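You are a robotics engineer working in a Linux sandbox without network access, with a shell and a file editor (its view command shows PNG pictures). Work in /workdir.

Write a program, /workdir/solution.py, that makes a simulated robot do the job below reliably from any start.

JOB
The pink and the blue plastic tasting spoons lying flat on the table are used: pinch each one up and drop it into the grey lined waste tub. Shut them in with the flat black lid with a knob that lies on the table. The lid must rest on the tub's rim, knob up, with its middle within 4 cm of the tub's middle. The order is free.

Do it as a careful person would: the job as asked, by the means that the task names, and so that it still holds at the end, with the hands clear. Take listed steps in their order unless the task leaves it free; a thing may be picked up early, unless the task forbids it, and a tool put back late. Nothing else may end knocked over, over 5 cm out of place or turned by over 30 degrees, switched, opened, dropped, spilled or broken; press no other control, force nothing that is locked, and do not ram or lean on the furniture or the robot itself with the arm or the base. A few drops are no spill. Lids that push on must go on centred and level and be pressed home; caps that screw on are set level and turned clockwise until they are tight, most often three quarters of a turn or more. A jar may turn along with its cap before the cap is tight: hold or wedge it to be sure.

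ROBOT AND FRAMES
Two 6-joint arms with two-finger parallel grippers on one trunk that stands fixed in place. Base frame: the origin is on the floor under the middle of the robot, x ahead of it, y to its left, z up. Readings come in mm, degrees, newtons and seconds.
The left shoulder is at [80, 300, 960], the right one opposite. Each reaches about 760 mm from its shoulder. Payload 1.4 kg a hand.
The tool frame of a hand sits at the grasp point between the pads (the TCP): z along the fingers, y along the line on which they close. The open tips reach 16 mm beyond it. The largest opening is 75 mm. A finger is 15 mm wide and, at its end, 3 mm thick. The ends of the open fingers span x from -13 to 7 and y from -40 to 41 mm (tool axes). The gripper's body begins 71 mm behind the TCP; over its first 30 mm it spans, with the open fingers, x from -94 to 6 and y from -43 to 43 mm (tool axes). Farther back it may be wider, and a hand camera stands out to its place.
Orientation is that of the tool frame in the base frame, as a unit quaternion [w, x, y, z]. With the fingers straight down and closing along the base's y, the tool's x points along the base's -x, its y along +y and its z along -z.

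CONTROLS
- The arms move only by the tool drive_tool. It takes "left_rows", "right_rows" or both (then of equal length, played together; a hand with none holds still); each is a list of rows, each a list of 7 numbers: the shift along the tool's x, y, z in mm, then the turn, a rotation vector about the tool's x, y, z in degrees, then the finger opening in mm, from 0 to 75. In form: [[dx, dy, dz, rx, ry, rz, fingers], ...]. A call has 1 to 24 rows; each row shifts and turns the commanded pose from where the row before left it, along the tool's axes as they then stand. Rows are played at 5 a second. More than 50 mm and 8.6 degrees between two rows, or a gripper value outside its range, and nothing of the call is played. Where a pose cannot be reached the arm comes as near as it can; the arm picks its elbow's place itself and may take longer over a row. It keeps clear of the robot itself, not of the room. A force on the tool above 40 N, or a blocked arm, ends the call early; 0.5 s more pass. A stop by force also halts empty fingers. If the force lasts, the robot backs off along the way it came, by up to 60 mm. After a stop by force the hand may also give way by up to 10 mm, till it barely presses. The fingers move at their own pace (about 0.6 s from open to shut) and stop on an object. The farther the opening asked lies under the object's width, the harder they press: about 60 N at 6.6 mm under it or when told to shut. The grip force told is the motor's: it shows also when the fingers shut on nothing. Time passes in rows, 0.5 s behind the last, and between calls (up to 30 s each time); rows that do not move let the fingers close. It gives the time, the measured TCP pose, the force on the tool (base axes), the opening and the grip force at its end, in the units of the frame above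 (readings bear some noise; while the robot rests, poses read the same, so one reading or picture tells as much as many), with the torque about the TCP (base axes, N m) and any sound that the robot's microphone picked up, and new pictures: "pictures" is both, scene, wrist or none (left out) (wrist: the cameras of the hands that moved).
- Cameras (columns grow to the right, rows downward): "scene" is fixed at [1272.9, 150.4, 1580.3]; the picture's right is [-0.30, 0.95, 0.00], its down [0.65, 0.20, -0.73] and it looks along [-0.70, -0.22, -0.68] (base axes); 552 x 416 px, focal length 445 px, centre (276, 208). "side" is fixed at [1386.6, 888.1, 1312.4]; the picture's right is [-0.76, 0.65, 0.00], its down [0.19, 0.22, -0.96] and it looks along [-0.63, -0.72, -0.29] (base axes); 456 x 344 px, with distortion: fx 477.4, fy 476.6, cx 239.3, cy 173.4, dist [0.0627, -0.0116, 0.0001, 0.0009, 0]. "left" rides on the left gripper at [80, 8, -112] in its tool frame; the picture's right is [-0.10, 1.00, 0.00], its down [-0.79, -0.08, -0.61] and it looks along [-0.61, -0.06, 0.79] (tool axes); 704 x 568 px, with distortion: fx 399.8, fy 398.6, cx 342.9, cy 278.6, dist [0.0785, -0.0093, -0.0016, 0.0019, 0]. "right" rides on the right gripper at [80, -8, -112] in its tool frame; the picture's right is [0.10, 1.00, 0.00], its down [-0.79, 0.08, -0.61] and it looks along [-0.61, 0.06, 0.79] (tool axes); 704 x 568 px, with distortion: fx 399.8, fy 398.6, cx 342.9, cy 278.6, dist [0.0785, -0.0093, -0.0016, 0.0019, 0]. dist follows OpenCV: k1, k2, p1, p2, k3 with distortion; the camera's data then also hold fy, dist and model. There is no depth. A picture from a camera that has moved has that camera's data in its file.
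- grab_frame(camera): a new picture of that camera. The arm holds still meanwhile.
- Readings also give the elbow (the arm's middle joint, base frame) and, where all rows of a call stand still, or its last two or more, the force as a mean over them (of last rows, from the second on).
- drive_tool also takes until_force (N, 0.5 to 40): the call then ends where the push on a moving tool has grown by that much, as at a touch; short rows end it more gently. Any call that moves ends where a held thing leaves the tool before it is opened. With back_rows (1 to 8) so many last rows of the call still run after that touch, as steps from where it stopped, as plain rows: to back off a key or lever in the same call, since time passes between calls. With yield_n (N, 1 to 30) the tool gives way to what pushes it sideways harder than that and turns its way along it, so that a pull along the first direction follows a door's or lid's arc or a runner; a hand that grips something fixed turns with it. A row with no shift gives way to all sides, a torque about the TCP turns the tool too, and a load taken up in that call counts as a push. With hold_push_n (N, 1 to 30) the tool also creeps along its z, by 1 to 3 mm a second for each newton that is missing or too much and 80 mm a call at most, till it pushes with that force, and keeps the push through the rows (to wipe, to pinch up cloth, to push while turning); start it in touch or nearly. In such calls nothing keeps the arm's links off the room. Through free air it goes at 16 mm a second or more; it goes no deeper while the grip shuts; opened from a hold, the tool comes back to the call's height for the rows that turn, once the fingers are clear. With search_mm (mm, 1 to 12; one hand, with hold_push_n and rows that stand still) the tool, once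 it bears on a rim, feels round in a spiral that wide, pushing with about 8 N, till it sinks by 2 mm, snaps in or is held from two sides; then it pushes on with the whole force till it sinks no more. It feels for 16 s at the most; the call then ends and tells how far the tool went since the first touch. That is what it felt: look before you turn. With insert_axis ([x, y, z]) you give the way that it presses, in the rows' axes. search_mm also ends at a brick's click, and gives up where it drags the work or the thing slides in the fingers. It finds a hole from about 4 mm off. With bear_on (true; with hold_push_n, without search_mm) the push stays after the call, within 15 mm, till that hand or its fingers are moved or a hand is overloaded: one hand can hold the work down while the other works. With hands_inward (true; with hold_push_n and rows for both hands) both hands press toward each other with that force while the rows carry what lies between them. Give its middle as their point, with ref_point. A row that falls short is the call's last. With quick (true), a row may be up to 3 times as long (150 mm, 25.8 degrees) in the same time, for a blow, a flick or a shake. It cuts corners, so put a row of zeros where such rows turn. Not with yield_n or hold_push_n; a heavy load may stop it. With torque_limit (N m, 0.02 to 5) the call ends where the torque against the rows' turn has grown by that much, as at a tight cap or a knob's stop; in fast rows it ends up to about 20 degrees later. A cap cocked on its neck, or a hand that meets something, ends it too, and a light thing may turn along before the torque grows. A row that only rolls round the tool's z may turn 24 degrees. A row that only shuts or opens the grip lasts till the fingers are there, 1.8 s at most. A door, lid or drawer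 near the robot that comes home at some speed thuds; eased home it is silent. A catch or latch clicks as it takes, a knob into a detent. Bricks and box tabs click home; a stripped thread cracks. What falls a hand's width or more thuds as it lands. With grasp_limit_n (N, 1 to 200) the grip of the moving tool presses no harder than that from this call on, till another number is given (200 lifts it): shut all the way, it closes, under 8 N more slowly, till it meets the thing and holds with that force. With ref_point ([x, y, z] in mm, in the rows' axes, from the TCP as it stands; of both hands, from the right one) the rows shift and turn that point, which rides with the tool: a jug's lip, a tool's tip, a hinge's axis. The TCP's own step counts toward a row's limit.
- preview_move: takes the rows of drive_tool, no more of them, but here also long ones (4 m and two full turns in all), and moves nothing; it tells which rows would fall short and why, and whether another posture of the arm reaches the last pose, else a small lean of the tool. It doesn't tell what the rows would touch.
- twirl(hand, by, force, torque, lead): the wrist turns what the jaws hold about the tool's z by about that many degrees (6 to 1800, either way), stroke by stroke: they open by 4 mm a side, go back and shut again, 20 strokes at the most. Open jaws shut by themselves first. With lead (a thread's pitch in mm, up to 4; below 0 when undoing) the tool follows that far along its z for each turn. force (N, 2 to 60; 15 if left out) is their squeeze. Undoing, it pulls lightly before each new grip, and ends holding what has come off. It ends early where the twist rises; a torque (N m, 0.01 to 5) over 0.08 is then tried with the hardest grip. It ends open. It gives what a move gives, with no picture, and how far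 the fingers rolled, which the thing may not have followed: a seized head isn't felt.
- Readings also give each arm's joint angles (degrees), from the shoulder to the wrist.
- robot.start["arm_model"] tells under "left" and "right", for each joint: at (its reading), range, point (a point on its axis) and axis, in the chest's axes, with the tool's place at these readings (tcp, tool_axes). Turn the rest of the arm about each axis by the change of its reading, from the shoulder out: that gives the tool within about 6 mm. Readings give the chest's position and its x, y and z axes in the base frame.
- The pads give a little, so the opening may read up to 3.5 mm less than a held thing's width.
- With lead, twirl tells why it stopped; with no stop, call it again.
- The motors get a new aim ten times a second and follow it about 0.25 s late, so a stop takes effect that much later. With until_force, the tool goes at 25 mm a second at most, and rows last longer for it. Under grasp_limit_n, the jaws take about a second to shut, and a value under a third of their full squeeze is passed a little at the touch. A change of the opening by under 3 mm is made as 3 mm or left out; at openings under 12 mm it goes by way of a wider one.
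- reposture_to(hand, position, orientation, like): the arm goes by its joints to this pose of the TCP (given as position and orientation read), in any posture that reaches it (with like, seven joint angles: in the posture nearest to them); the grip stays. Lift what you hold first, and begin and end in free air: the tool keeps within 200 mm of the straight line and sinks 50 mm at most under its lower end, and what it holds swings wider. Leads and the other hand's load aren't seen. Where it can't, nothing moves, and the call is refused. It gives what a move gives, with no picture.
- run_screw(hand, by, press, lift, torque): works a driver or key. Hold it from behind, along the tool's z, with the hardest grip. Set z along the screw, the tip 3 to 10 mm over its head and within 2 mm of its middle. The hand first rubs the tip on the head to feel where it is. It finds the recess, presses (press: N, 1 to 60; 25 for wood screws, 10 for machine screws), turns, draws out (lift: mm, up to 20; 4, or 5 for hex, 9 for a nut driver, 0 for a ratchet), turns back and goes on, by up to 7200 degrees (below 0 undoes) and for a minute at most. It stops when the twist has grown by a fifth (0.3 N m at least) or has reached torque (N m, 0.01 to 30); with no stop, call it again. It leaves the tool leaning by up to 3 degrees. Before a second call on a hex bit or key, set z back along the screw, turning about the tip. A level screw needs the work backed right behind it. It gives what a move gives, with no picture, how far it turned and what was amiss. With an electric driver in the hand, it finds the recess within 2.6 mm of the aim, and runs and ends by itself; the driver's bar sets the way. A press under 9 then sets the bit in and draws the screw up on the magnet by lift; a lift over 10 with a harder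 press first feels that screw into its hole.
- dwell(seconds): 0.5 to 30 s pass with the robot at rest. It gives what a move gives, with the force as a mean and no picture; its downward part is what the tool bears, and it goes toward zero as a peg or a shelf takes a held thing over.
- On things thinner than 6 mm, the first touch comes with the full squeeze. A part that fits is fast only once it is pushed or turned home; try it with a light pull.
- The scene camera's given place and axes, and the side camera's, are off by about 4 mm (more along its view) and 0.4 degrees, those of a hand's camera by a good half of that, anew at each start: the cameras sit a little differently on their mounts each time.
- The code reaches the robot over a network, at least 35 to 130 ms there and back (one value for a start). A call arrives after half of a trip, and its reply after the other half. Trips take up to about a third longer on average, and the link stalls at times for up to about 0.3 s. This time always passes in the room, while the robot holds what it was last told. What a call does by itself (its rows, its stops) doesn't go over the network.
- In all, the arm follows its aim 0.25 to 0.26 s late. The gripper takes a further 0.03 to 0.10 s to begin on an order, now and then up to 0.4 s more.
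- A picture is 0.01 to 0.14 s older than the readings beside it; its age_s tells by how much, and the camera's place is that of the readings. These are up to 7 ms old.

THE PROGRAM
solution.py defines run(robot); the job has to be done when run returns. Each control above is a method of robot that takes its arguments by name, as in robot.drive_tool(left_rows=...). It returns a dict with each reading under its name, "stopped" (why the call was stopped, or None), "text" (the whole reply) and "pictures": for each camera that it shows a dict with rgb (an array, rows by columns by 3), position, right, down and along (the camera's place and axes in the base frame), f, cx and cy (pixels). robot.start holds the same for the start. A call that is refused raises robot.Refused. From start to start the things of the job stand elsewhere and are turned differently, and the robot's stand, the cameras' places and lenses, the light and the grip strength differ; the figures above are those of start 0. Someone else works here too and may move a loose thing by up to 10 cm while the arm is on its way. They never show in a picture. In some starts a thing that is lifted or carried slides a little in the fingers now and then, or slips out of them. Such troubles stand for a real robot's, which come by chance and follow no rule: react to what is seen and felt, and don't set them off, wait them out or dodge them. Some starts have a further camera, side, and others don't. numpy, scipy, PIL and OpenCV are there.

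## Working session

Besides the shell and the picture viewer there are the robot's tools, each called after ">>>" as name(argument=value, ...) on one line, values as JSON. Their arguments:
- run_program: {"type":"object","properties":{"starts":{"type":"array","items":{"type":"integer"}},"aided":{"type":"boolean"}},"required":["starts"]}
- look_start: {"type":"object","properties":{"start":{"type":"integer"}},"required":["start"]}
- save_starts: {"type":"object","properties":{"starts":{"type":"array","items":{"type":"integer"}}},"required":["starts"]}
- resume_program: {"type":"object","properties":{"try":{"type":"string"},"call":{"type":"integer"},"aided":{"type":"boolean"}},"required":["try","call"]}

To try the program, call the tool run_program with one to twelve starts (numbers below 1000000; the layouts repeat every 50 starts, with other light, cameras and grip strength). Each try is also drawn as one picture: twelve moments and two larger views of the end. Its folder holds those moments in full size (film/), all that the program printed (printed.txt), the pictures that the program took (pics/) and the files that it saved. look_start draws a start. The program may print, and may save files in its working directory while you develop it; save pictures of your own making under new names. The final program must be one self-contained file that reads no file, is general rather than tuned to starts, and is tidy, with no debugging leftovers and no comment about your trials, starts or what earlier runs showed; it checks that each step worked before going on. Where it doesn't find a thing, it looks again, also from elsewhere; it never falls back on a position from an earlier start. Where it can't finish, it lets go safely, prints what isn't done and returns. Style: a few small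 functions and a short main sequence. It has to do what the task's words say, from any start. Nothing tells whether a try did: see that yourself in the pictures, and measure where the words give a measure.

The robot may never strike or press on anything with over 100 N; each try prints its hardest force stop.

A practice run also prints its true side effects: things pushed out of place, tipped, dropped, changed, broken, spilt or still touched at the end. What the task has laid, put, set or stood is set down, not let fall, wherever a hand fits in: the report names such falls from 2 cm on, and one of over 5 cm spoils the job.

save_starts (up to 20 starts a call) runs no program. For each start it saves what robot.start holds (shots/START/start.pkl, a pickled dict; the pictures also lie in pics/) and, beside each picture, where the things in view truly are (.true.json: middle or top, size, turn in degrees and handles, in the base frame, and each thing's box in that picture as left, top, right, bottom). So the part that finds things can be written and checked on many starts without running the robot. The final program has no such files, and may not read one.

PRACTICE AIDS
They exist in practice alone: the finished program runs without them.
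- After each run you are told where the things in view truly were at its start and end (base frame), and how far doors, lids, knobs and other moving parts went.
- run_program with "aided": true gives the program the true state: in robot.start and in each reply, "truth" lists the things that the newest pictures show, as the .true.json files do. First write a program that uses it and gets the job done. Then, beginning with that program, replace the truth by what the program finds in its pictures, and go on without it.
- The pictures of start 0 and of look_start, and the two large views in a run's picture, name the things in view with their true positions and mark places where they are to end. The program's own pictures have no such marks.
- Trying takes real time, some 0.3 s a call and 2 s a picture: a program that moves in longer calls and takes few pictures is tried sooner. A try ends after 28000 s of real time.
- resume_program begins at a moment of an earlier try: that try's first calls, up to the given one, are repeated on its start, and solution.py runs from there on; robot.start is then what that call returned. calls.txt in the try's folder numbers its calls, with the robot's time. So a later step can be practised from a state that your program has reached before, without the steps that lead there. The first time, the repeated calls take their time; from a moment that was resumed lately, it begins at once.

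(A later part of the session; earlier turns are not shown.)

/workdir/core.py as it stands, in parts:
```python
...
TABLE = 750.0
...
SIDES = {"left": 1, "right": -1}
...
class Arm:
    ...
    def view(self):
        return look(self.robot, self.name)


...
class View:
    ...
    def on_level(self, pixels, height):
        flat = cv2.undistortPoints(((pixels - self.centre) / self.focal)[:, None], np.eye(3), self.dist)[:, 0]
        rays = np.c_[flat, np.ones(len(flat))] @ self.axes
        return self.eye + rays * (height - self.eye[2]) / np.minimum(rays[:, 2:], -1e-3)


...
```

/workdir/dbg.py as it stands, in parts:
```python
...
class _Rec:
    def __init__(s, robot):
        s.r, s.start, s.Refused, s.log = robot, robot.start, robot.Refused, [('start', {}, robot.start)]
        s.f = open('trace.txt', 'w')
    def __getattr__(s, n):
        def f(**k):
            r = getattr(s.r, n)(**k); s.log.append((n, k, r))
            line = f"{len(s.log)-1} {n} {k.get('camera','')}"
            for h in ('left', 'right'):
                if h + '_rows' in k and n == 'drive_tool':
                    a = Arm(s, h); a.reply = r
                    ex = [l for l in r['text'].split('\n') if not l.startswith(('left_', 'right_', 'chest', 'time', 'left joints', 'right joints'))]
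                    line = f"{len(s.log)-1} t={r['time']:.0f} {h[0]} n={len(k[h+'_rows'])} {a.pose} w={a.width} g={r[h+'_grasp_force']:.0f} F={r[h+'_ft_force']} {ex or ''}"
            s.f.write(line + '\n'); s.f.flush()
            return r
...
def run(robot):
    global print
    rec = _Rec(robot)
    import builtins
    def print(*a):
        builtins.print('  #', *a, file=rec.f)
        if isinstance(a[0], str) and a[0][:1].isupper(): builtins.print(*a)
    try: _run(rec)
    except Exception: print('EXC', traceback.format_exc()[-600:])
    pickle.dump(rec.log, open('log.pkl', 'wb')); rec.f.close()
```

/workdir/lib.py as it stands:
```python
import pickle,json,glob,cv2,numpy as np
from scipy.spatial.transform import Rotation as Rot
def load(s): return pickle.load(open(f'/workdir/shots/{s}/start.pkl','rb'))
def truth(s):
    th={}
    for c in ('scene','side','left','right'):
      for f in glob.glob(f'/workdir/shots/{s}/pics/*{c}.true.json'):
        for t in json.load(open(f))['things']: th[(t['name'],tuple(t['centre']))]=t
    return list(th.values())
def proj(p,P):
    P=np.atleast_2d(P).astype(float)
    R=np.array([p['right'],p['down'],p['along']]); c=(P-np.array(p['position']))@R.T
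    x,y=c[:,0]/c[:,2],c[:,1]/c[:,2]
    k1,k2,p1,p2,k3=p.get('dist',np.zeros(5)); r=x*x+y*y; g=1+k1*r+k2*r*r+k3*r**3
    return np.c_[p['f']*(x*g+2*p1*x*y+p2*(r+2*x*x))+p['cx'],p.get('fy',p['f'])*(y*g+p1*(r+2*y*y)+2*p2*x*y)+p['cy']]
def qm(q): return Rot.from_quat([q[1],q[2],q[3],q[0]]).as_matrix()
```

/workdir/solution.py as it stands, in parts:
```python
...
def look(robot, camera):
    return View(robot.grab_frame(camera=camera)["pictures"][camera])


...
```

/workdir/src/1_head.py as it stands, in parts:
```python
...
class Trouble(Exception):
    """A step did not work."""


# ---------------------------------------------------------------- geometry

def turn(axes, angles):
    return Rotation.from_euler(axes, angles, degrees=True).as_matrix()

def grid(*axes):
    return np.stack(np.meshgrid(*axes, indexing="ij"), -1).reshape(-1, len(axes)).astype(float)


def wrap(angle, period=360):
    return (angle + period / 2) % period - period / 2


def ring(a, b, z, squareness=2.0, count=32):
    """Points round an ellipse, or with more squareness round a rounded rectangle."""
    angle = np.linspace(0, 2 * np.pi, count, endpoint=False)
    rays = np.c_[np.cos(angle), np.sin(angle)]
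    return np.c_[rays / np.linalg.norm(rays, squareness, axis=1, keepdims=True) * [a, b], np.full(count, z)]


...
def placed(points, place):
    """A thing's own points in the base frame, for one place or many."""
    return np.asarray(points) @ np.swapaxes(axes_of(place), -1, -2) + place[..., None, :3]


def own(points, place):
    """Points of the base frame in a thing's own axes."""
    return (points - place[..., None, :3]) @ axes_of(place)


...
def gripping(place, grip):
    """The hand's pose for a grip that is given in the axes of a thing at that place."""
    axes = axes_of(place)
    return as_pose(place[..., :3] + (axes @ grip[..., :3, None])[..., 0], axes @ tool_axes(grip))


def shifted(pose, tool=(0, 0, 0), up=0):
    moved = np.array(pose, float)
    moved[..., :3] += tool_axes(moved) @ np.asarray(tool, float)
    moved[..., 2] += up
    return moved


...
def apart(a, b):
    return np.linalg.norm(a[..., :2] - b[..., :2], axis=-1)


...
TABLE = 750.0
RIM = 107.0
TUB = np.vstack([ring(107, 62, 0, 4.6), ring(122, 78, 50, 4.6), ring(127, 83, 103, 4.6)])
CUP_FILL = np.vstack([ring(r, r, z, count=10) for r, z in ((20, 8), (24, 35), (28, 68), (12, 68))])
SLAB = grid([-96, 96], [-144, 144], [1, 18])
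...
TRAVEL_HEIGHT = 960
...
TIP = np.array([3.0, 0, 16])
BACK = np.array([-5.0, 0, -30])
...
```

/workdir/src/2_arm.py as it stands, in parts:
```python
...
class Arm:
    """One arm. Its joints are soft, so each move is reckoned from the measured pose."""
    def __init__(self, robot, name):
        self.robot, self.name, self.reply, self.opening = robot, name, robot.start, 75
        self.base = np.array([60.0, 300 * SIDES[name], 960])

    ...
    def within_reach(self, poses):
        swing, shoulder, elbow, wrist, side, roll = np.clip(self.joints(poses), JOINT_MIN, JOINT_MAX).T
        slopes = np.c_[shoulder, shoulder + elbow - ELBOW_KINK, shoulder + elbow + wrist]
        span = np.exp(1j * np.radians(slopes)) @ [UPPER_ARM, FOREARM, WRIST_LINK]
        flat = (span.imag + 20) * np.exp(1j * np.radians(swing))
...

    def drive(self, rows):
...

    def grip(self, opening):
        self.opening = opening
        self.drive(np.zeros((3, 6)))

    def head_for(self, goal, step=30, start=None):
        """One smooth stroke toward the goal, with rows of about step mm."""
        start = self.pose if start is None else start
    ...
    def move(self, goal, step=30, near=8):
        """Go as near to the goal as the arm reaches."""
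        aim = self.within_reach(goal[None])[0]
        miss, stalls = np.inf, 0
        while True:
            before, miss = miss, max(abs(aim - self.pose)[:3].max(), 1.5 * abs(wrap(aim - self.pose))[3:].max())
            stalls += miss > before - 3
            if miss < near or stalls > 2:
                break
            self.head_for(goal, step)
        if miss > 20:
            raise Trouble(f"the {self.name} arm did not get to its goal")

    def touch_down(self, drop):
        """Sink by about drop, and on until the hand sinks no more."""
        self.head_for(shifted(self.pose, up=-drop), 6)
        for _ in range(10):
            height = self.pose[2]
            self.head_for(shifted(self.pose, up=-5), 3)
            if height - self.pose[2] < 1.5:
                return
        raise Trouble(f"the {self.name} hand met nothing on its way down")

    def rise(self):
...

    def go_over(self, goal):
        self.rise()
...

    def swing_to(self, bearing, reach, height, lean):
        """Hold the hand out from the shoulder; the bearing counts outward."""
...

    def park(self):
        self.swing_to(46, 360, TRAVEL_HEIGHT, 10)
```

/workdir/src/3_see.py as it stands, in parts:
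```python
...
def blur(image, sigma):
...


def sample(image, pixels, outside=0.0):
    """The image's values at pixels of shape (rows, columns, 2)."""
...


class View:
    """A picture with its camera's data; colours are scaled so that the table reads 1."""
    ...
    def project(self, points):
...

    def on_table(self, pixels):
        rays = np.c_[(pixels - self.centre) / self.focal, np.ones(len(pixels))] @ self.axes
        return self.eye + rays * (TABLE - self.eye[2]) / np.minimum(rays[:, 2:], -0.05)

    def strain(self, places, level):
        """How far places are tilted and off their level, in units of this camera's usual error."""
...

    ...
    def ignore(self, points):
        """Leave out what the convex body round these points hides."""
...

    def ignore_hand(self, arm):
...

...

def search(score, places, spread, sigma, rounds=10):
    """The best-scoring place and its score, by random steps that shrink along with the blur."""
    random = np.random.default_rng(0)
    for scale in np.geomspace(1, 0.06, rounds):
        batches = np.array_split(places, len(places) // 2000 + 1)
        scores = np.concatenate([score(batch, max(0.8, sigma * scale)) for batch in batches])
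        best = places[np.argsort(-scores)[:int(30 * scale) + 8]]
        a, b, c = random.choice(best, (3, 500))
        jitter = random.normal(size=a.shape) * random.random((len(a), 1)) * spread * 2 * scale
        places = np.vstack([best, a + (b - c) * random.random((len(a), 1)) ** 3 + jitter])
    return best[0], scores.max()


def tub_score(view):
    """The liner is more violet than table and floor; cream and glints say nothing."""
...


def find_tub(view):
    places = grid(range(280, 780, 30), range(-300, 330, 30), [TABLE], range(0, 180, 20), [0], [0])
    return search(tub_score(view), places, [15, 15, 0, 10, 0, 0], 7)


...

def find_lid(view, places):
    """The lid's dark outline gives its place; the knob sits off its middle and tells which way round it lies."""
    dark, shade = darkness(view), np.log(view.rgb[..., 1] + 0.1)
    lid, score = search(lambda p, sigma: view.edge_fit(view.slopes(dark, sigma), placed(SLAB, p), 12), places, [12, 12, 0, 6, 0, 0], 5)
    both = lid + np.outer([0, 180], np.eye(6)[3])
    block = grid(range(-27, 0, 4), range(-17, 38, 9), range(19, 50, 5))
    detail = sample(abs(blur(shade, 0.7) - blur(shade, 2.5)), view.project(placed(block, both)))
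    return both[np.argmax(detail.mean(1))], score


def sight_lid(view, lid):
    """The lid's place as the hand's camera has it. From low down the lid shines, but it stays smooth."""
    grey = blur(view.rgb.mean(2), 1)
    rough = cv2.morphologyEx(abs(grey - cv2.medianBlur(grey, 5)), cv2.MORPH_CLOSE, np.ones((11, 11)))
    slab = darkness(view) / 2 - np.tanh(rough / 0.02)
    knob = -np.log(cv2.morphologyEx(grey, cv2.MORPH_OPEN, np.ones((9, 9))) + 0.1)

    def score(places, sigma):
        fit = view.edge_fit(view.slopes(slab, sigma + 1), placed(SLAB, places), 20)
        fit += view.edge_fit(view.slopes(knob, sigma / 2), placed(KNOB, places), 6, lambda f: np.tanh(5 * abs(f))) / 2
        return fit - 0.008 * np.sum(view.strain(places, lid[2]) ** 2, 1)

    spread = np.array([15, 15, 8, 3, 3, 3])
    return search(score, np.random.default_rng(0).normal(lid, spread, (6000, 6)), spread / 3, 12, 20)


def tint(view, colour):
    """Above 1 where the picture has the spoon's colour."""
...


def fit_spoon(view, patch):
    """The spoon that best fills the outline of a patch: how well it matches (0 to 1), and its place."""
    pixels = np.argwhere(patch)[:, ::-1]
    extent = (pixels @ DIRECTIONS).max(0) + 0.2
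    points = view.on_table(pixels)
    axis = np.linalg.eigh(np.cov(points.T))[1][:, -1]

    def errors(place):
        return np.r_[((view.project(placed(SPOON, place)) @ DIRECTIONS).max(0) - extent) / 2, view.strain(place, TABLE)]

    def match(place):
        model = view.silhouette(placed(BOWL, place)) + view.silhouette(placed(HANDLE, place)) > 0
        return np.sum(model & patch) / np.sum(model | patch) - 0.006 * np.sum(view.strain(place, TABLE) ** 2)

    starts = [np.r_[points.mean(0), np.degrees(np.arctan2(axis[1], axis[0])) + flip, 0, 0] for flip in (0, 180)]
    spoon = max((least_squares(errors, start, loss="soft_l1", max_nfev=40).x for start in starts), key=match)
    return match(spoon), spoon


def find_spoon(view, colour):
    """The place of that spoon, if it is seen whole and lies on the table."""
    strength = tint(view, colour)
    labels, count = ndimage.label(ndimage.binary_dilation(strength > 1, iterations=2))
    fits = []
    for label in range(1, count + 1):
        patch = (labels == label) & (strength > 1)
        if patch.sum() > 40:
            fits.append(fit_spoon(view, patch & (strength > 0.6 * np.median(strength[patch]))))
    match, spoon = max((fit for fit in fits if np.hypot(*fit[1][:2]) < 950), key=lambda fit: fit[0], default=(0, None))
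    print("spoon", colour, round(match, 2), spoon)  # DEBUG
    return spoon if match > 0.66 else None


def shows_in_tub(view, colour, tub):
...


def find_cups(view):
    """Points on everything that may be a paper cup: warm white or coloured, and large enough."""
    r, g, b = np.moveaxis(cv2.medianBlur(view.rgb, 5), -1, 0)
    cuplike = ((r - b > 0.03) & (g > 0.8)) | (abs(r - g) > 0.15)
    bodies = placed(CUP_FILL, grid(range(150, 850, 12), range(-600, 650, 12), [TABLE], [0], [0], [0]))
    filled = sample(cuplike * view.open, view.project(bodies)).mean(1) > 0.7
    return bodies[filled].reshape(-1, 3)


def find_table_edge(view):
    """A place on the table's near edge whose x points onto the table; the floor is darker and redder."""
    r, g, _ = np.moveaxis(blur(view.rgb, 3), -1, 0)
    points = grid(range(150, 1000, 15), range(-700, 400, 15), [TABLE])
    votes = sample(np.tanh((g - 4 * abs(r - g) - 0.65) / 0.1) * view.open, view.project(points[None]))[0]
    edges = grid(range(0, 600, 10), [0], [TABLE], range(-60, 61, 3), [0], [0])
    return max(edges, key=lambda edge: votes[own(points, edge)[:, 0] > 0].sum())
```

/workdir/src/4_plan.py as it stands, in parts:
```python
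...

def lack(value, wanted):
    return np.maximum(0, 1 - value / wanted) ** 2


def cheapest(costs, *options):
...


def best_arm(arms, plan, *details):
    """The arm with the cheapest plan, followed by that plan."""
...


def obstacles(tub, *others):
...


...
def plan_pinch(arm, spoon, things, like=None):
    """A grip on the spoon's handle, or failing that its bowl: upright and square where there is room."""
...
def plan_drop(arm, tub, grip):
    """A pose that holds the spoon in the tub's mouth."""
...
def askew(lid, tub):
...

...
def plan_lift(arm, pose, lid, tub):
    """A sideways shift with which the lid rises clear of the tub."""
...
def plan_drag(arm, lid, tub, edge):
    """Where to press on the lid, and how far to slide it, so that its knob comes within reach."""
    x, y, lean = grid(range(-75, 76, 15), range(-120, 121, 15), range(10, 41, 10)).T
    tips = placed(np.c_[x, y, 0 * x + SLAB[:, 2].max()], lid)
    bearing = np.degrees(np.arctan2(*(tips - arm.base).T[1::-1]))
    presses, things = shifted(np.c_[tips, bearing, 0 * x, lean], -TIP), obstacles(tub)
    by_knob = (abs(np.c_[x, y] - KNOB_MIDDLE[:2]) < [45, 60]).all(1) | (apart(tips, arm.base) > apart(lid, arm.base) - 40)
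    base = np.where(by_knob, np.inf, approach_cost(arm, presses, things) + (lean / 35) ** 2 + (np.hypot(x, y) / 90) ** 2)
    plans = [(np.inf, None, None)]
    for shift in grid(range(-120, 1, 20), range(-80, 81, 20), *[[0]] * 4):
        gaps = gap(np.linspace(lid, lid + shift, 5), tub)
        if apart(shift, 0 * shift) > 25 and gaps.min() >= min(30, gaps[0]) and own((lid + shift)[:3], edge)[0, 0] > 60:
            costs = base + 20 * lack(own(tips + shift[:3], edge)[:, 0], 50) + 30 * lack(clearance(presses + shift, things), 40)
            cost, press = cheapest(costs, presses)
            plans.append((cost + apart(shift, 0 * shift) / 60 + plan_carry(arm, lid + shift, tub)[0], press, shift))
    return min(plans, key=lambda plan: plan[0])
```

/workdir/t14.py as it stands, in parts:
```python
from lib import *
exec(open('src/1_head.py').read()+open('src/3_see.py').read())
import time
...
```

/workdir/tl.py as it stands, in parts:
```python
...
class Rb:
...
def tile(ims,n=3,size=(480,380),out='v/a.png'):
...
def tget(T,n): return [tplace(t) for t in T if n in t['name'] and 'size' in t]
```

View /workdir/v/a.png

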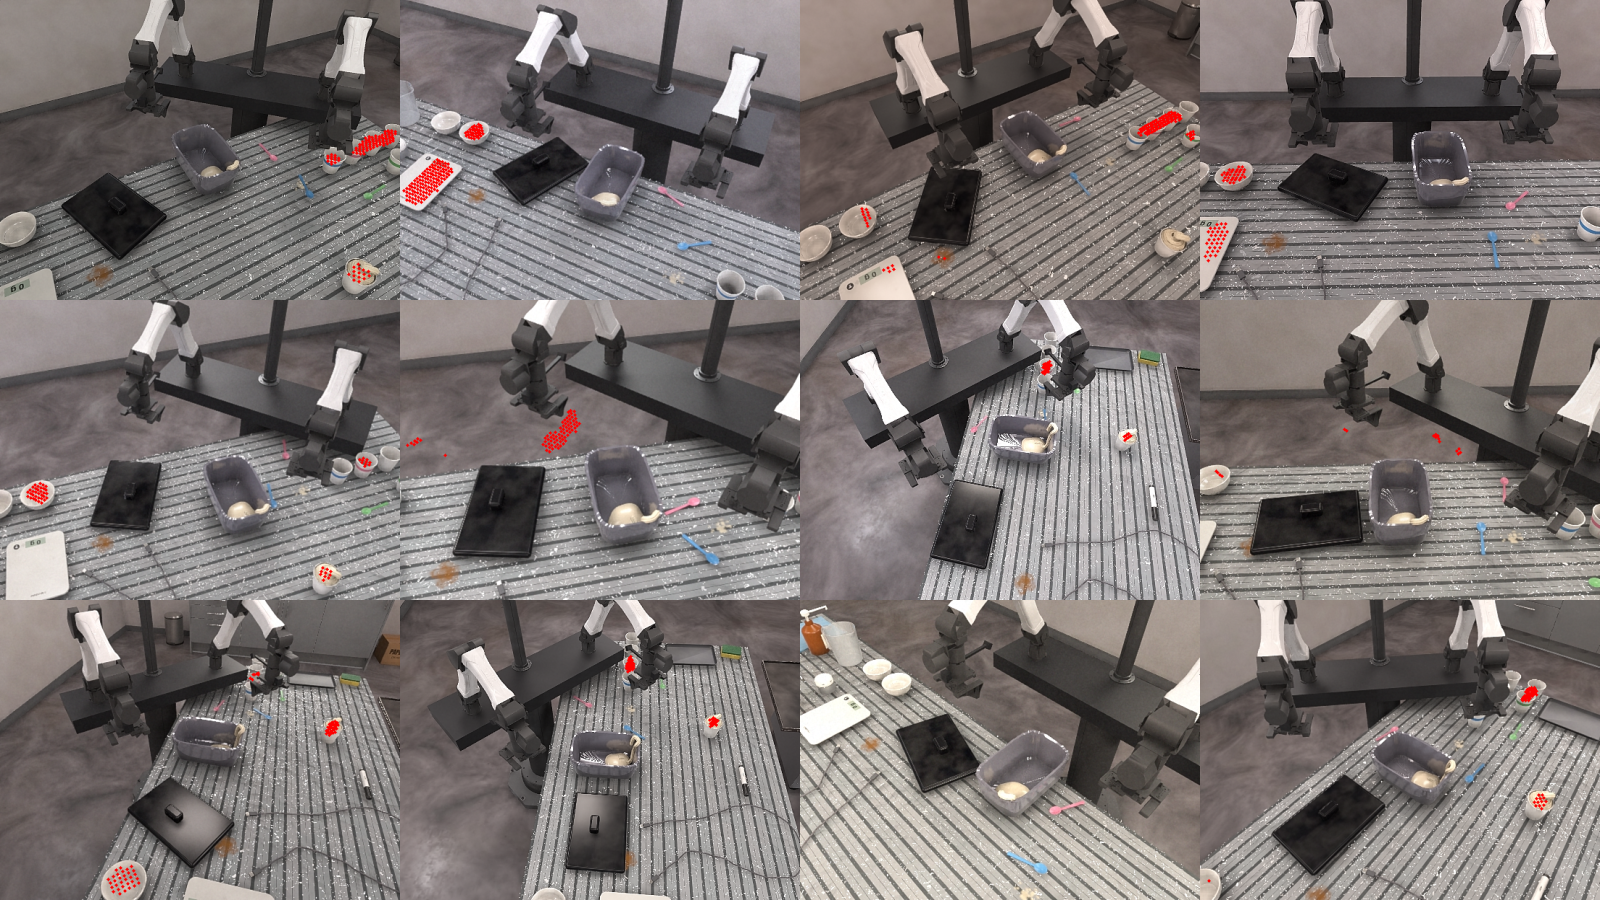

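```bash
cd /workdir && python3 - <<'E'
s=open('src/3_see.py').read()
i=s.index('def find_cups(')
s=s[:i]+'''def find_table_edge(view):
    """A place on the table's near edge whose x points onto the table, which is grooved while the floor is smooth."""
    grey = view.rgb.mean(2).clip(0.45, 1.1)
    rough = cv2.medianBlur(blur(abs(blur(grey, 0.7) - blur(grey, 2)), 2.5), 5)
    points = grid(range(150, 1000, 12), range(-700, 400, 12), [TABLE])
    votes = sample(np.tanh(rough / 0.007 - 3) * view.open, view.project(points[None]))[0]
    edges = grid(range(0, 600, 10), [0], [TABLE], range(-60, 61, 3), [0], [0])
    return max(edges, key=lambda edge: votes[own(points, edge)[:, 0] > 0].sum())


def find_cups(view, edge):
    """Points in everything on the table that may be a cup: pale, without grooves and large enough."""
    pale = cv2.morphologyEx(np.float32(view.rgb.max(2) > 0.72), cv2.MORPH_OPEN, np.ones((9, 9)))
    places = grid(range(150, 850, 12), range(-600, 650, 12), [TABLE], [0], [0], [0])
    bodies = placed(CUP_FILL, places[own(places[:, :3], edge)[:, 0] > 40])
    view.dbg = pale
    return bodies[sample(pale * view.open, view.project(bodies)).mean(1) > 0.7].reshape(-1, 3)


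'''
open('src/3_see.py','w').write(s)
E
cat > t20.py <<'E'
from tl import *
np.set_printoptions(precision=0)
ims=[]
for s in range(30):
    d=load(s);T=truth(s);tub=tget(T,'tub')[0];lid=tget(T,'lid')[0]
    v=View(Rb(d),'scene');v.ignore(placed(TUB*1.1,tub));v.ignore(placed(SLAB,lid))
    for n in SIDES: v.ignore_hand(Arm(Rb(d),n))
    e=find_table_edge(v);print(s,e[[0,3]],end='; ')
    if s in (1,3,4,6,7,13,19,26):
        c=sorted(tget(T,'cup'),key=lambda c:c[1]+c[0]/2)[0];u=v.project(c[:3]+[0,0,35]).astype(int).clip(50,[552-70,416-50]);sl=np.s_[u[1]-50:u[1]+50,u[0]-70:u[0]+70]
        g=v.rgb.max(2);r,gg,b=np.moveaxis(blur(v.rgb,1.5),-1,0)
        ims+=[np.clip(x[sl]*180,0,255).astype(np.uint8) for x in (v.rgb[...,::-1],np.dstack([.5+(r-b)*6]*3))]
tile(ims,4,(350,250))
E
python3 t20.py
```

```text
0 [270.  45.]; 1 [330.   0.]; 2 [270.   0.]; 3 [320.   0.]; 4 [180.  45.]; 5 [200.  45.]; 6 [190.  45.]; 7 [210.  45.]; 8 [190.  45.]; 9 [130.  48.]; 10 [380.   0.]; 11 [200.  45.]; 12 [270.  45.]; 13 [210.  45.]; 14 [250.  45.]; 15 [270.  45.]; 16 [190.  45.]; 17 [160.  45.]; 18 [300.   0.]; 19 [280.  45.]; 20 [240.  45.]; 21 [250.  45.]; 22 [190.  45.]; 23 [190.  45.]; 24 [230.  48.]; 25 [270.  39.]; 26 [320.   0.]; 27 [200.  45.]; 28 [260.  45.]; 29 [270.  45.]; 
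```

View /workdir/v/a.png

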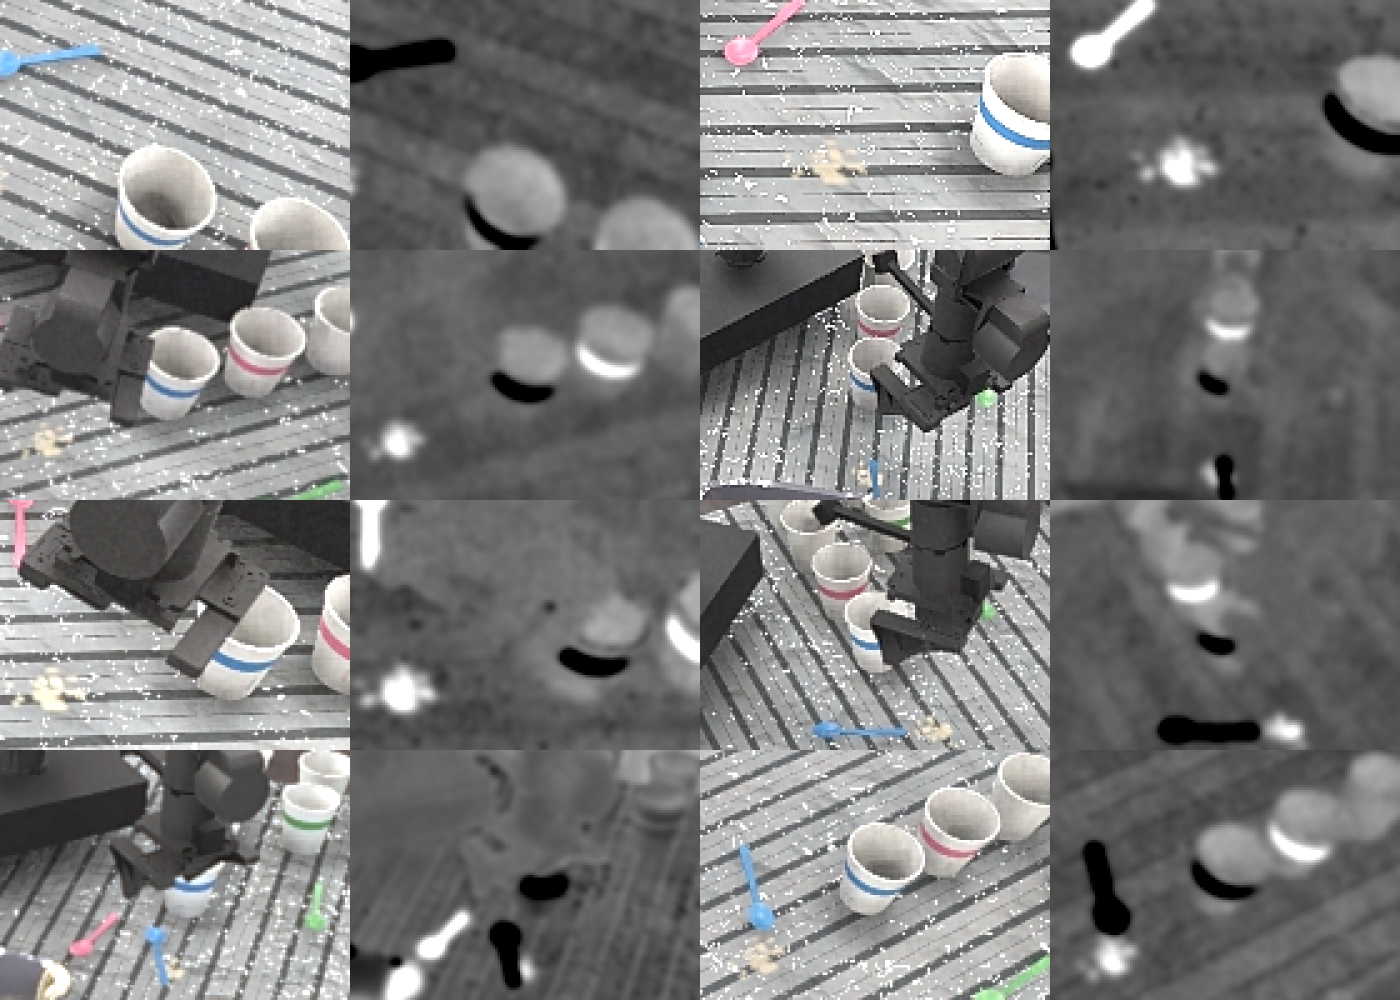

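```bash
cd /workdir && python3 - <<'E'
s=open('src/3_see.py').read()
i=s.index('def find_cups(')
s=s[:i]+'''def find_cups(view, edge):
    """Points in everything on the table that may be a cup: large enough, and white or coloured."""
    r, g, b = np.moveaxis(blur(cv2.medianBlur(view.rgb, 3), 1), -1, 0)
    unlike_table = np.tanh((np.maximum(g - 0.95, 0) / 0.2) ** 2 + ((r - b) / 0.05) ** 2) * (g > 0.5)
    places = grid(range(150, 850, 12), range(-600, 650, 12), [TABLE], [0], [0], [0])
    bodies = placed(CUP_FILL, places[own(places[:, :3], edge)[:, 0] > 60])
    return bodies[sample(unlike_table * view.open, view.project(bodies), 0.6).mean(1) > 0.72].reshape(-1, 3)


'''
open('src/3_see.py','w').write(s)
E
cat > t20.py <<'E'
from tl import *
np.set_printoptions(precision=0)
ims=[]
for s in range(30):
    d=load(s);T=truth(s);tub=tget(T,'tub')[0];lid=tget(T,'lid')[0]
    v=View(Rb(d),'scene');v.ignore(placed(TUB*1.1,tub));v.ignore(placed(SLAB,lid));v.ignore(SHOULDER_PLATE)
    e=find_table_edge(v);c=find_cups(v,e).reshape(-1,40,3).mean(1)
    cups=sorted(tget(T,'cup'),key=lambda c:c[1]+c[0]/2)
    if not len(c): print(s,None);continue
    things=np.array([t['centre'] for t in T if 'size' in t and not any(n in t['name'] for n in('spoon','tub','lid'))])
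    fp=[p[:2] for p in c if apart(things,p).min()>70 and -350<p[1]<400]
    print(s,[int(apart(c,k).min()) if (v.project(k[:3])<[552,416]).all() else '-' for k in cups[:2]],len(fp),np.mean(fp,0) if fp else '',end=' ; ')
E
python3 t20.py
```

```text
0 [2, 1] 0  ; 1 [4, '-'] 0  ; 2 [6, 2] 0  ; 3 [4, '-'] 1 [774. 360.] ; 4 [1, 1] 0  ; 5 [129, '-'] 73 [637.  76.] ; 6 [82, 1] 0  ; 7 [26, '-'] 175 [491. 138.] ; 8 [143, 43] 1 [438. 324.] ; 9 [62, 13] 0  ; 10 ['-', '-'] 6 [754. 184.] ; 11 [236, 155] 0  ; 12 [202, 101] 0  ; 13 [36, 0] 4 [ 600. -288.] ; 14 [1, 11] 31 [701. 345.] ; 15 [11, 93] 0  ; 16 [92, 1] 0  ; 17 [11, 85] 18 [ 539. -283.] ; 18 [6, 2] 0  ; 19 [231, 158] 27 [ 749. -328.] ; 20 ['-', '-'] 0  ; 21 [1, '-'] 94 [617. 300.] ; 22 [2, '-'] 389 [637. -35.] ; 23 [1, 1] 4 [ 846. -222.] ; 24 [124, 25] 0  ; 25 [3, 1] 3 [414. -76.] ; 26 [4, 1] 0  ; 27 [407, 467] 0  ; 28 [220, 145] 2 [636. 396.] ; 29 [415, 479] 0  ; 
```

```bash
cd /workdir && python3 - <<'E'
s=open('src/3_see.py').read()
i=s.index('def find_cups(')
s=s[:i]+'''def find_cups(view, edge):
    """Points in everything on the table that may be a cup: large enough, and whiter or more coloured than the table."""
    around = ndimage.median_filter(blur(view.rgb, 1.5)[::8, ::8], (15, 15, 1))
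    r, g, b = np.moveaxis(blur(cv2.medianBlur(view.rgb, 3), 1), -1, 0)
    warmth = cv2.resize(around[..., 0] - around[..., 2], g.shape[::-1])
    white = np.maximum(0.95, cv2.resize(around[..., 1], g.shape[::-1]) + 0.08)
    unlike_table = np.tanh((np.maximum(g - white, 0) / 0.15) ** 2 + ((r - b - warmth) / 0.04) ** 2) * (g > 0.5)
    places = grid(range(150, 850, 12), range(-600, 650, 12), [TABLE], [0], [0], [0])
    bodies = placed(CUP_FILL, places[own(places[:, :3], edge)[:, 0] > 60])
    return bodies[sample(unlike_table * view.open, view.project(bodies), 0.5).mean(1) > 0.68].reshape(-1, 3)


'''
open('src/3_see.py','w').write(s)
E
python3 t20.py
```

```text
0 [2, 1] 52 [ 630. -192.] ; 1 [4, '-'] 6 [ 702. -342.] ; 2 [6, 2] 30 [375. 278.] ; 3 [4, '-'] 16 [ 647. -314.] ; 4 [1, 1] 98 [ 554. -176.] ; 5 [235, '-'] 81 [499. -85.] ; 6 [25, 1] 27 [ 823. -282.] ; 7 [25, '-'] 142 [ 519. -123.] ; 8 [143, 43] 2 [432. 318.] ; 9 [48, 50] 11 [ 629. -337.] ; 10 ['-', '-'] 2 [738. 258.] ; 11 [403, 467] 8 [ 660. -156.] ; 12 [205, 127] 49 [ 686. -297.] ; 13 [11, 26] 29 [ 517. -193.] ; 14 [1, 11] 33 [533. -77.] ; 15 [1, 86] 4 [ 636. -270.] ; 16 [85, 1] 0  ; 17 [3, 27] 157 [ 524. -146.] ; 18 [6, 25] 0  ; 19 [217, 145] 45 [ 708. -311.] ; 20 ['-', '-'] 60 [439.  39.] ; 21 [1, '-'] 54 [416.  52.] ; 22 [2, '-'] 194 [447.  64.] ; 23 [1, 1] 47 [ 831. -252.] ; 24 [47, 11] 3 [366.  68.] ; 25 [3, 1] 3 [414. -76.] ; 26 [4, 1] 16 [ 654. -342.] ; 27 [160, 60] 0  ; 28 [182, 133] 1 [474. 396.] ; 29 [203, 141] 6 [ 840. -118.] ; 
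```

```bash
cd /workdir && python3 - <<'E'
s=open('src/3_see.py').read()
i=s.index('def find_cups(')
s=s[:i]+'''def find_cups(view):
    """Points on the paper cups beside the spoons, known by a coloured band on a white wall."""
    cups = []
    for patch in patches(view, "pink") + patches(view, "blue"):
        around = ndimage.binary_dilation(patch, iterations=4) & ~ndimage.binary_dilation(patch)
        print('cup', np.percentile(view.rgb[around, 1], 60).round(2), fit_spoon(view, patch)[0].round(2), end=' ')  # DEBUG
        if np.percentile(view.rgb[around, 1], 60) > 1 and fit_spoon(view, patch)[0] < 0.6:
            x, y, _ = view.on_level(np.argwhere(patch)[:, ::-1], TABLE + 25).mean(0)
            cups.append(CUP + [x, y, TABLE])
    return cups


'''
i=s.index('def find_spoon(');j=s.index('    match, spoon = max((fit')
s=s[:i]+'''def find_spoon(view, colour):
    """The place of that spoon, if it is seen whole and lies on the table."""
    fits = [fit_spoon(view, patch) for patch in patches(view, colour)]
'''+s[j:]
s=s.replace('''def fit_spoon(''','''def patches(view, colour):
    strength = tint(view, colour)
    labels, count = ndimage.label(ndimage.binary_dilation(strength > 1, iterations=2))
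    found = [(labels == label + 1) & (strength > 1) for label in range(count)]
    return [patch & (strength > 0.6 * np.median(strength[patch])) for patch in found if patch.sum() > 25]


def fit_spoon(''')
s=s.replace("def on_table(self, pixels)","def on_level(self, pixels, level)").replace("rays * (TABLE - self.eye[2])","rays * (level - self.eye[2])").replace("view.on_table(pixels)","view.on_level(pixels, TABLE)")
open('src/3_see.py','w').write(s)
s=open('src/1_head.py').read()
i=s.index('CUP_FILL =');j=s.index('\n',i)
s=s[:i]+"CUP = np.vstack([ring(r, r, z) for r, z in ((28, 20), (32, 45), (36, 71))])"+s[j:]
open('src/1_head.py','w').write(s)
E
cat > t20.py <<'E'
from tl import *
np.set_printoptions(precision=0)
for s in range(30):
    d=load(s);T=truth(s)
    v=View(Rb(d),'scene');c=np.array([k.mean(0) for k in find_cups(v)]).reshape(-1,3)
    cups=np.array(tget(T,'cup'))
    print('|',s,[int(apart(cups,k).min()) for k in c])
E
python3 t20.py
```

```text
cup 1.05 0.83 cup 1.23 0.13 cup 1.38 0.11 cup 0.94 0.8 | 0 [22, 16]
cup 1.01 0.86 cup 1.05 0.85 cup 1.25 0.05 | 1 [28]
cup 0.96 0.87 cup 1.11 0.11 cup 1.32 0.1 cup 0.98 0.85 | 2 [4, 1]
cup 1.03 0.85 cup 1.51 0.13 cup 1.02 0.9 | 3 [4]
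cup 0.72 0.84 cup 1.08 0.1 cup 1.14 0.08 cup 0.95 0.77 | 4 [8, 10]
cup 1.11 0.87 cup 1.03 0.84 | 5 []
cup 0.97 0.09 cup 1.0 0.78 cup 0.91 0.28 | 6 []
cup 0.97 0.78 cup 1.2 0.18 cup 1.12 0.85 cup 1.26 0.13 | 7 [32, 29]
cup 0.83 0.75 cup 1.05 0.21 | 8 [217]
cup 1.05 0.08 cup 0.81 0.84 cup 0.99 0.82 | 9 [21]
cup 0.91 0.86 cup 1.03 0.46 cup 0.75 0.59 cup 1.08 0.91 | 10 [1733]
cup 1.01 0.8 cup 1.15 0.13 cup 0.87 0.85 | 11 [11]
cup 0.98 0.83 cup 0.99 0.78 | 12 []
cup 1.0 0.1 cup 1.05 0.87 cup 1.19 0.11 cup 0.93 0.79 | 13 [15, 20]
cup 1.18 0.15 cup 1.09 0.71 cup 1.01 0.87 cup 1.33 0.11 | 14 [19, 9]
cup 0.91 0.84 cup 1.15 0.13 cup 0.99 0.83 | 15 [7]
cup 1.02 0.11 cup 0.87 0.7 cup 1.0 0.83 | 16 [7]
cup 1.0 0.74 cup 1.07 0.19 cup 1.27 0.12 cup 0.97 0.9 | 17 [28, 20]
cup 0.85 0.84 cup 1.07 0.11 cup 1.12 0.1 cup 0.98 0.85 | 18 [28, 29]
cup 0.93 0.79 cup 1.2 0.12 cup 1.0 0.84 | 19 [20]
cup 1.06 0.85 cup 0.99 0.88 | 20 []
cup 1.17 0.9 cup 1.31 0.11 cup 1.07 0.91 | 21 [12]
cup 1.11 0.88 cup 1.47 0.11 cup 1.16 0.87 | 22 [17]
cup 0.95 0.85 cup 1.22 0.11 cup 1.01 0.51 | 23 [10, 214]
cup 1.08 0.13 cup 1.03 0.75 cup 1.09 0.09 cup 0.97 0.73 | 24 [20, 11]
cup 0.97 0.08 cup 0.96 0.83 cup 1.17 0.1 cup 0.9 0.83 | 25 [14]
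cup 0.91 0.9 cup 1.11 0.08 cup 0.99 0.86 cup 1.25 0.07 | 26 [6, 9]
cup 0.84 0.77 cup 1.04 0.24 | 27 [239]
cup 1.0 0.83 cup 1.28 0.13 cup 1.16 0.31 | 28 [12, 212]
cup 0.91 0.86 cup 1.03 0.85 | 29 []
```

```bash
cd /workdir && python3 - <<'E'
s=open('src/3_see.py').read()
i=s.index('def find_cups(')
s=s[:i]+'''def find_cups(view, tub):
    """Points on the paper cups beside the spoons, which show by their coloured bands."""
    view.ignore(placed(TUB * 1.15, tub))
    bands = [p for p in patches(view, "pink") + patches(view, "blue") if view.open[p].all() and fit_spoon(view, p)[0] < 0.3]
    spots = [view.on_level(np.argwhere(band)[:, ::-1], TABLE + 25).mean(0) for band in bands]
    return [CUP + [x, y, TABLE] for x, y, _ in spots if np.hypot(x, y) < 950] or None


'''
s=s.replace('''def find_tub(view):
    places = grid(range(280, 780, 30), range(-300, 330, 30), [TABLE], range(0, 180, 20), [0], [0])
    return search(tub_score(view), places, [15, 15, 0, 10, 0, 0], 7)
''','''def find_tub(view, last=None):
    """The tub's place. The place where it was last seen stands unless another fits clearly better."""
    score = tub_score(view)
    places = grid(range(280, 780, 30), range(-300, 330, 30), [TABLE], range(0, 180, 20), [0], [0])
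    tub, fit = search(score, places, [15, 15, 0, 10, 0, 0], 7)
    print("tub", tub, round(fit, 2), None if last is None else score(last[None], 0).round(2).tolist())  # DEBUG
    if last is not None:
        return tub if fit > score(last[None], 0)[0] + 0.1 else last
    return tub if fit > 0.3 else None
''')
s=s.replace('''def find_lid(view, places):''','''def fit_lid(view, places):''').replace('''    return both[np.argmax(detail.mean(1))], score
''','''    print("lid", both[np.argmax(detail.mean(1))], round(score, 2), detail.mean(1).round(3).tolist())  # DEBUG
    return both[np.argmax(detail.mean(1))], score


def find_lid(view, tub):
    """The lid's place on the table or on the tub."""
    on_table = grid(range(300, 920, 25), range(-520, 400, 25), [TABLE], range(0, 180, 12), [0], [0])
    on_tub = grid(range(-90, 91, 18), range(-90, 91, 18), [RIM], range(0, 180, 10), [0], [0]) + tub
    lid, score = max(fit_lid(view, on_table), fit_lid(view, on_tub), key=lambda fit: fit[1])
    return lid if score > 0.28 else None
''').replace('''    return search(score, np.random.default_rng(0).normal(lid, spread, (6000, 6)), spread / 3, 12, 20)
''','''    seen, fit = search(score, np.random.default_rng(0).normal(lid, spread, (6000, 6)), spread / 3, 12, 20)
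    print("sight", seen, round(fit, 2))  # DEBUG
    return seen if fit > 0.25 else None
''').replace("def sight_lid(view, lid):","def sight_lid(view, lid, level):").replace("view.strain(places, lid[2])","view.strain(places, level)")
s=s.replace('''def search(score''','''def look(arm, camera):
    view = View(arm.robot, camera)
    view.ignore_hand(arm)
    return view


def search(score''')
open('src/3_see.py','w').write(s)
s=open('src/1_head.py').read()
s=s.replace("RIM = 107.0","RIM = 109.0").replace('''    """A step did not work."""
''','''    """A step did not work."""


def check(condition, complaint):
    if not condition:
        raise Trouble(complaint)
''')
open('src/1_head.py','w').write(s)
s=open('src/2_arm.py').read()
s=s.replace('''        self.robot, self.name, self.reply, self.opening = robot, name, robot.start, 75
''','''        self.robot, self.name, self.reply = robot, name, robot.start
        self.opening, self.holding = 75, None
''').replace('''rows})

    def grip(self, opening):
        self.opening = opening
        self.drive(np.zeros((3, 6)))
''','''rows})
        if self.holding and self.width < 2:
            lost, self.holding = self.holding, None
            raise Trouble(f"the {lost} is not in the {self.name} hand")

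    def grip(self, opening, thing=None):
        self.opening, self.holding = opening, thing
        self.drive(np.zeros((3, 6)))
''').replace('''        if miss > 20:
            raise Trouble(f"the {self.name} arm did not get to its goal")
''','''        check(miss < 20, f"the {self.name} arm did not get to its goal")
''').replace("for _ in range(10):","for _ in range(50):").replace('''    def park(self):
''','''    def park(self):
        """Set down whatever is held, and get out of the cameras' way."""
        if self.holding:
            self.touch_down(5)
            self.grip(min(75, self.width + 30))
        if self.pose[2] < TRAVEL_HEIGHT - 30:
            self.move(shifted(self.pose, BACK, 20), 10, near=15)
''')
open('src/2_arm.py','w').write(s)
s=open('src/4_plan.py').read()
s=s.replace("grid(range(-75, 76, 15), range(-120, 121, 15), range(10, 41, 10))","grid(range(-80, 81, 10), range(-125, 126, 10), range(8, 49, 8))")
open('src/4_plan.py','w').write(s)
E
cat > src/5_steps.py <<'E'
# ---------------------------------------------------------------- steps

def views(arms):
    """Pictures from the fixed cameras, then from the hands as they pass over the table."""
    robot = arms[0].robot
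    for camera in ("scene", "side"):
        if camera in robot.start["pictures"]:
            yield View(robot, camera)
    for arm in arms:
        for bearing, reach, lean in ((-45, 250, -10), (-32, 450, 5), (5, 250, -10), (5, 430, 5)):
            arm.swing_to(bearing, reach, 980, lean)
            yield look(arm, arm.name)
        arm.park()


def find(arms, finder, *details):
    """What the finder makes of the first view in which it finds anything."""
    found = next((f for f in (finder(view, *details) for view in views(arms)) if f is not None), None)
    for arm in arms:
        arm.park()
    return found


def pinch(arm, colour, spoon, grip, things):
    """Home in on the spoon with the hand's camera, touch the table and shut the fingers."""
    arm.opening, seen = 45, spoon
    arm.go_over(shifted(gripping(spoon, grip), BACK))
    for back, up in ((1.5 * BACK, 30), (BACK, 0)):
        arm.move(shifted(gripping(seen, grip), back, up), near=5)
        seen = find_spoon(look(arm, arm.name), colour)
        check(seen is not None and apart(seen, spoon) < 45, f"the {colour} spoon is not where it was seen")
        cost, grip = plan_pinch(arm, seen, cKDTree(things.data + (seen - spoon)[:3]), grip)
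        check(cost < TOO_COSTLY, f"the {colour} spoon is out of reach")
    along, _, _, yaw, _, _ = shifted(grip, TIP)
    arm.opening = 30 + abs(wrap(yaw, 180)) / 2 + 15 * (along > 0)
    arm.move(shifted(gripping(seen, grip), up=16), 10, near=3)
    arm.touch_down(12)
    look(arm, arm.name)  # DEBUG
    arm.grip(0, colour + " spoon")
    print("Pinch", colour, arm.name, shifted(grip, TIP)[[0, 3, 4, 5]], arm.width)  # DEBUG
    arm.move(shifted(arm.pose, BACK, 20), 10, near=15)


def drop(arm, grip, tub):
    """Lower the spoon into the tub's mouth and let go."""
    planned_for = None
    while tub is not planned_for:
        cost, pose = plan_drop(arm, tub, grip)
        check(cost < TOO_COSTLY, "the tub is out of reach")
        arm.go_over(pose)
        planned_for, tub = tub, find_tub(look(arm, "scene"), tub)
    arm.move(pose, 20)
    arm.grip(40)
    arm.rise()


def bin_spoon(arms, colour, tub, cups):
    """One go at a spoon. True once it is seen in the tub."""
    spoon = find(arms, lambda view: tub if shows_in_tub(view, colour, tub) else find_spoon(view, colour))
    check(spoon is not None, f"the {colour} spoon is not to be seen")
    if spoon is not tub:
        things = obstacles(tub, *cups)
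        arm, cost, grip = best_arm(arms, plan_pinch, spoon, things)
        check(cost < TOO_COSTLY, f"the {colour} spoon is out of reach")
        pinch(arm, colour, spoon, grip, things)
        drop(arm, grip, tub)
    return spoon is tub


def close_in(arm, lid, grip, tub):
    """Bring the hand to just above a grip on the lid; gives the lid's place as that hand has it."""
    seen = lid
    arm.go_over(shifted(gripping(lid, grip), BACK))
    for up in (55, 20):
        arm.move(shifted(gripping(seen, grip), BACK, up), near=5)
        now = find_lid(look(arm, "scene"), tub)
        check(now is None or apart(now, lid) < 20, "the lid has been moved")
        seen = sight_lid(look(arm, arm.name), seen, lid[2])
        check(seen is not None, "the lid is not where it was seen")
    arm.move(shifted(gripping(seen, grip), BACK, 20), 10, near=2)
    return seen


def drag(arm, press, shift):
    """Slide the lid along under the fingertips, keeping a light push on it."""
    arm.opening = 0
    arm.move(shifted(press, up=16), 10, near=4)
    arm.touch_down(12)
    aim, count = shifted(arm.pose, up=-8), np.linalg.norm(shift) / 7
    for step in range(int(count) + 4):
        error = press + shift * min(step / count, 1.1) - arm.pose
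        error[2] = np.clip(2 * (arm.reply[arm.name + "_ft_force"][2] - 6), -8, 8)
        start, aim = aim, arm.within_reach((aim + error.clip(-12, 12))[None])[0]
        arm.head_for(aim, 8, start)
    arm.head_for(shifted(arm.pose, up=5), 10, aim)


def lift(arm, pick, lid, tub):
    """Grip the knob and raise the lid above the tub's rim."""
    arm.move(pick, 8, near=4)
    look(arm, arm.name)  # DEBUG
    arm.grip(0, "lid")
    print("Knob", arm.name, arm.width, arm.pose - pick)  # DEBUG
    check(min(abs(arm.width - KNOB_WIDTHS)) < 5, "the fingers are not square on the knob")
    if lid[2] < TABLE + RIM:
        pick = pick + plan_lift(arm, pick, lid, tub)
        arm.move(shifted(pick, up=25), 8)
    arm.move(shifted(pick, up=CARRY_LEVEL - lid[2]), 20, near=12)


def set_on(arm, put, end, tub):
    """Centre the lid over the tub as the scene camera has them, and set it down."""
    arm.move(shifted(put, up=CARRY_LEVEL - end[2]), 20)
    view = look(arm, "scene")
    held, _ = fit_lid(view, end + arm.pose - put + grid(range(-30, 31, 10), range(-30, 31, 10), *[[0]] * 4))
    view.ignore(placed(SLAB, held))
    tub = find_tub(view, tub)
    put = np.r_[(arm.pose + tub - held)[:2], put[2], arm.pose[3] + wrap(end[3] - held[3], 180), put[4:]]
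    check(apart(arm.within_reach(put[None])[0], put) < 55, "the tub is out of reach")
    arm.move(shifted(put, up=35), 15, near=6)
    arm.move(shifted(put, up=15), 8, near=6)
    arm.touch_down(12)
    arm.grip(75)


def cover(arms, tub):
    """One go at the lid. True once it is seen to lie square on the tub."""
    lid = find(arms, find_lid, tub)
    check(lid is not None, "the lid is not to be seen")
    if lid[2] > TABLE and apart(lid, tub) < 22 and askew(lid, tub) < 9:
        return True
    arm, cost, grip, end = best_arm(arms, plan_carry, lid, tub)
    if lid[2] == TABLE and cost > 5:
        view = View(arm.robot, "scene")
        view.ignore(placed(TUB, tub))
        view.ignore(placed(SLAB, lid))
        nearest = min(arms, key=lambda arm: apart(arm.base, lid))
        drag_cost, press, shift = plan_drag(nearest, lid, tub, find_table_edge(view))
        if drag_cost < min(cost, TOO_COSTLY):
            print("Drag", round(cost), round(drag_cost), press, shift[:2])  # DEBUG
            nearest.opening = 75
            drag(nearest, gripping(close_in(nearest, lid, press, tub), press), shift)
            return False
    check(cost < TOO_COSTLY, "the lid is out of reach")
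    print("Carry", arm.name, round(cost), grip[3:], round(askew(end, tub)))  # DEBUG
    arm.opening = 75
    seen = close_in(arm, lid, grip, tub)
    lift(arm, gripping(seen, grip), lid, tub)
    set_on(arm, gripping(end + seen - lid, grip), end, tub)
    return False


def persist(arms, step, tub, tries=7):
    """Repeat a step, each time from a fresh look, until it reports that it is done."""
    for _ in range(tries):
        try:
            for arm in arms:
                arm.park()
            view = View(arms[0].robot, "scene")
            lid = find_lid(view, tub)
            if lid is not None:
                view.ignore(placed(SLAB, lid))
            tub[:] = find_tub(view, tub)
            if step():
                return True
        except (Trouble, arms[0].robot.Refused) as trouble:
            print("Trouble:", trouble)
    return False


def run(robot):
    arms = [Arm(robot, name) for name in SIDES]
    for arm in arms:
        arm.park()
    tub = find(arms, find_tub)
    cups = find(arms, find_cups, tub) or []
    for colour in ("pink", "blue"):
        if not persist(arms, lambda: bin_spoon(arms, colour, tub, cups), tub):
            print("Not done:", colour)
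    if not persist(arms, lambda: cover(arms, tub), tub):
        print("Not done: lid")
E
python3 - <<'E'
s=open('/workdir/src/4_plan.py').read()
s=s.replace('''def lack(value''','''TOO_COSTLY = 30


def lack(value''',1)
s=s.replace('''    presses, things = shifted(np.c_[tips, bearing, 0 * x, lean], -TIP), obstacles(tub)
''','''    grips = shifted(np.c_[own(tips, lid), bearing - lid[3], 0 * x, lean], -TIP)
    presses, things = gripping(lid, grips), obstacles(tub)
''').replace("cost, press = cheapest(costs, presses)","cost, press = cheapest(costs, grips)")
open('/workdir/src/4_plan.py','w').write(s)
s=open('/workdir/src/1_head.py').read()
s=s.replace("BOWL =","KNOB_WIDTHS = np.array([32, 60])\nBOWL =").replace("RIM = 109.0","RIM = 109.0\nCARRY_LEVEL = TABLE + RIM + 50")
open('/workdir/src/1_head.py','w').write(s)
s=open('/workdir/dbg.py').read()
s=s.replace('''            s.f.write(line''','''            if k.get('camera') == 'scene' and r.get('truth'):
                for t in r['truth']:
                    key = (t['name'], *t['centre'], t.get('yaw'), t.get('tilt'))
                    if key not in s.seen and any(w in t['name'] for w in ('spoon', 'lid', 'tub')):
                        s.seen.add(key); line += f" TRUE {t['name'][-5:]} {t['centre']} {t.get('yaw')} {t.get('tilt')};"
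            s.f.write(line''').replace("s.f = open('trace.txt', 'w')","s.f = open('trace.txt', 'w'); s.seen = set()")
s=s.replace("    pickle.dump(rec.log","    builtins.print('calls', len(rec.log))\n    pickle.dump(rec.log")
open('/workdir/dbg.py','w').write(s)
E
cat > mk.sh <<'E'
cd /workdir
if [ "$1" = final ]; then cat src/*.py | grep -v '# DEBUG' > solution.py; else cat src/*.py dbg.py > solution.py; fi
python3 -m py_compile solution.py && wc -l solution.py
E
sh mk.sh; df -h . | tail -1
```

```text
790 solution.py
/dev/vda        252G  1.9G   80G   3% /
```

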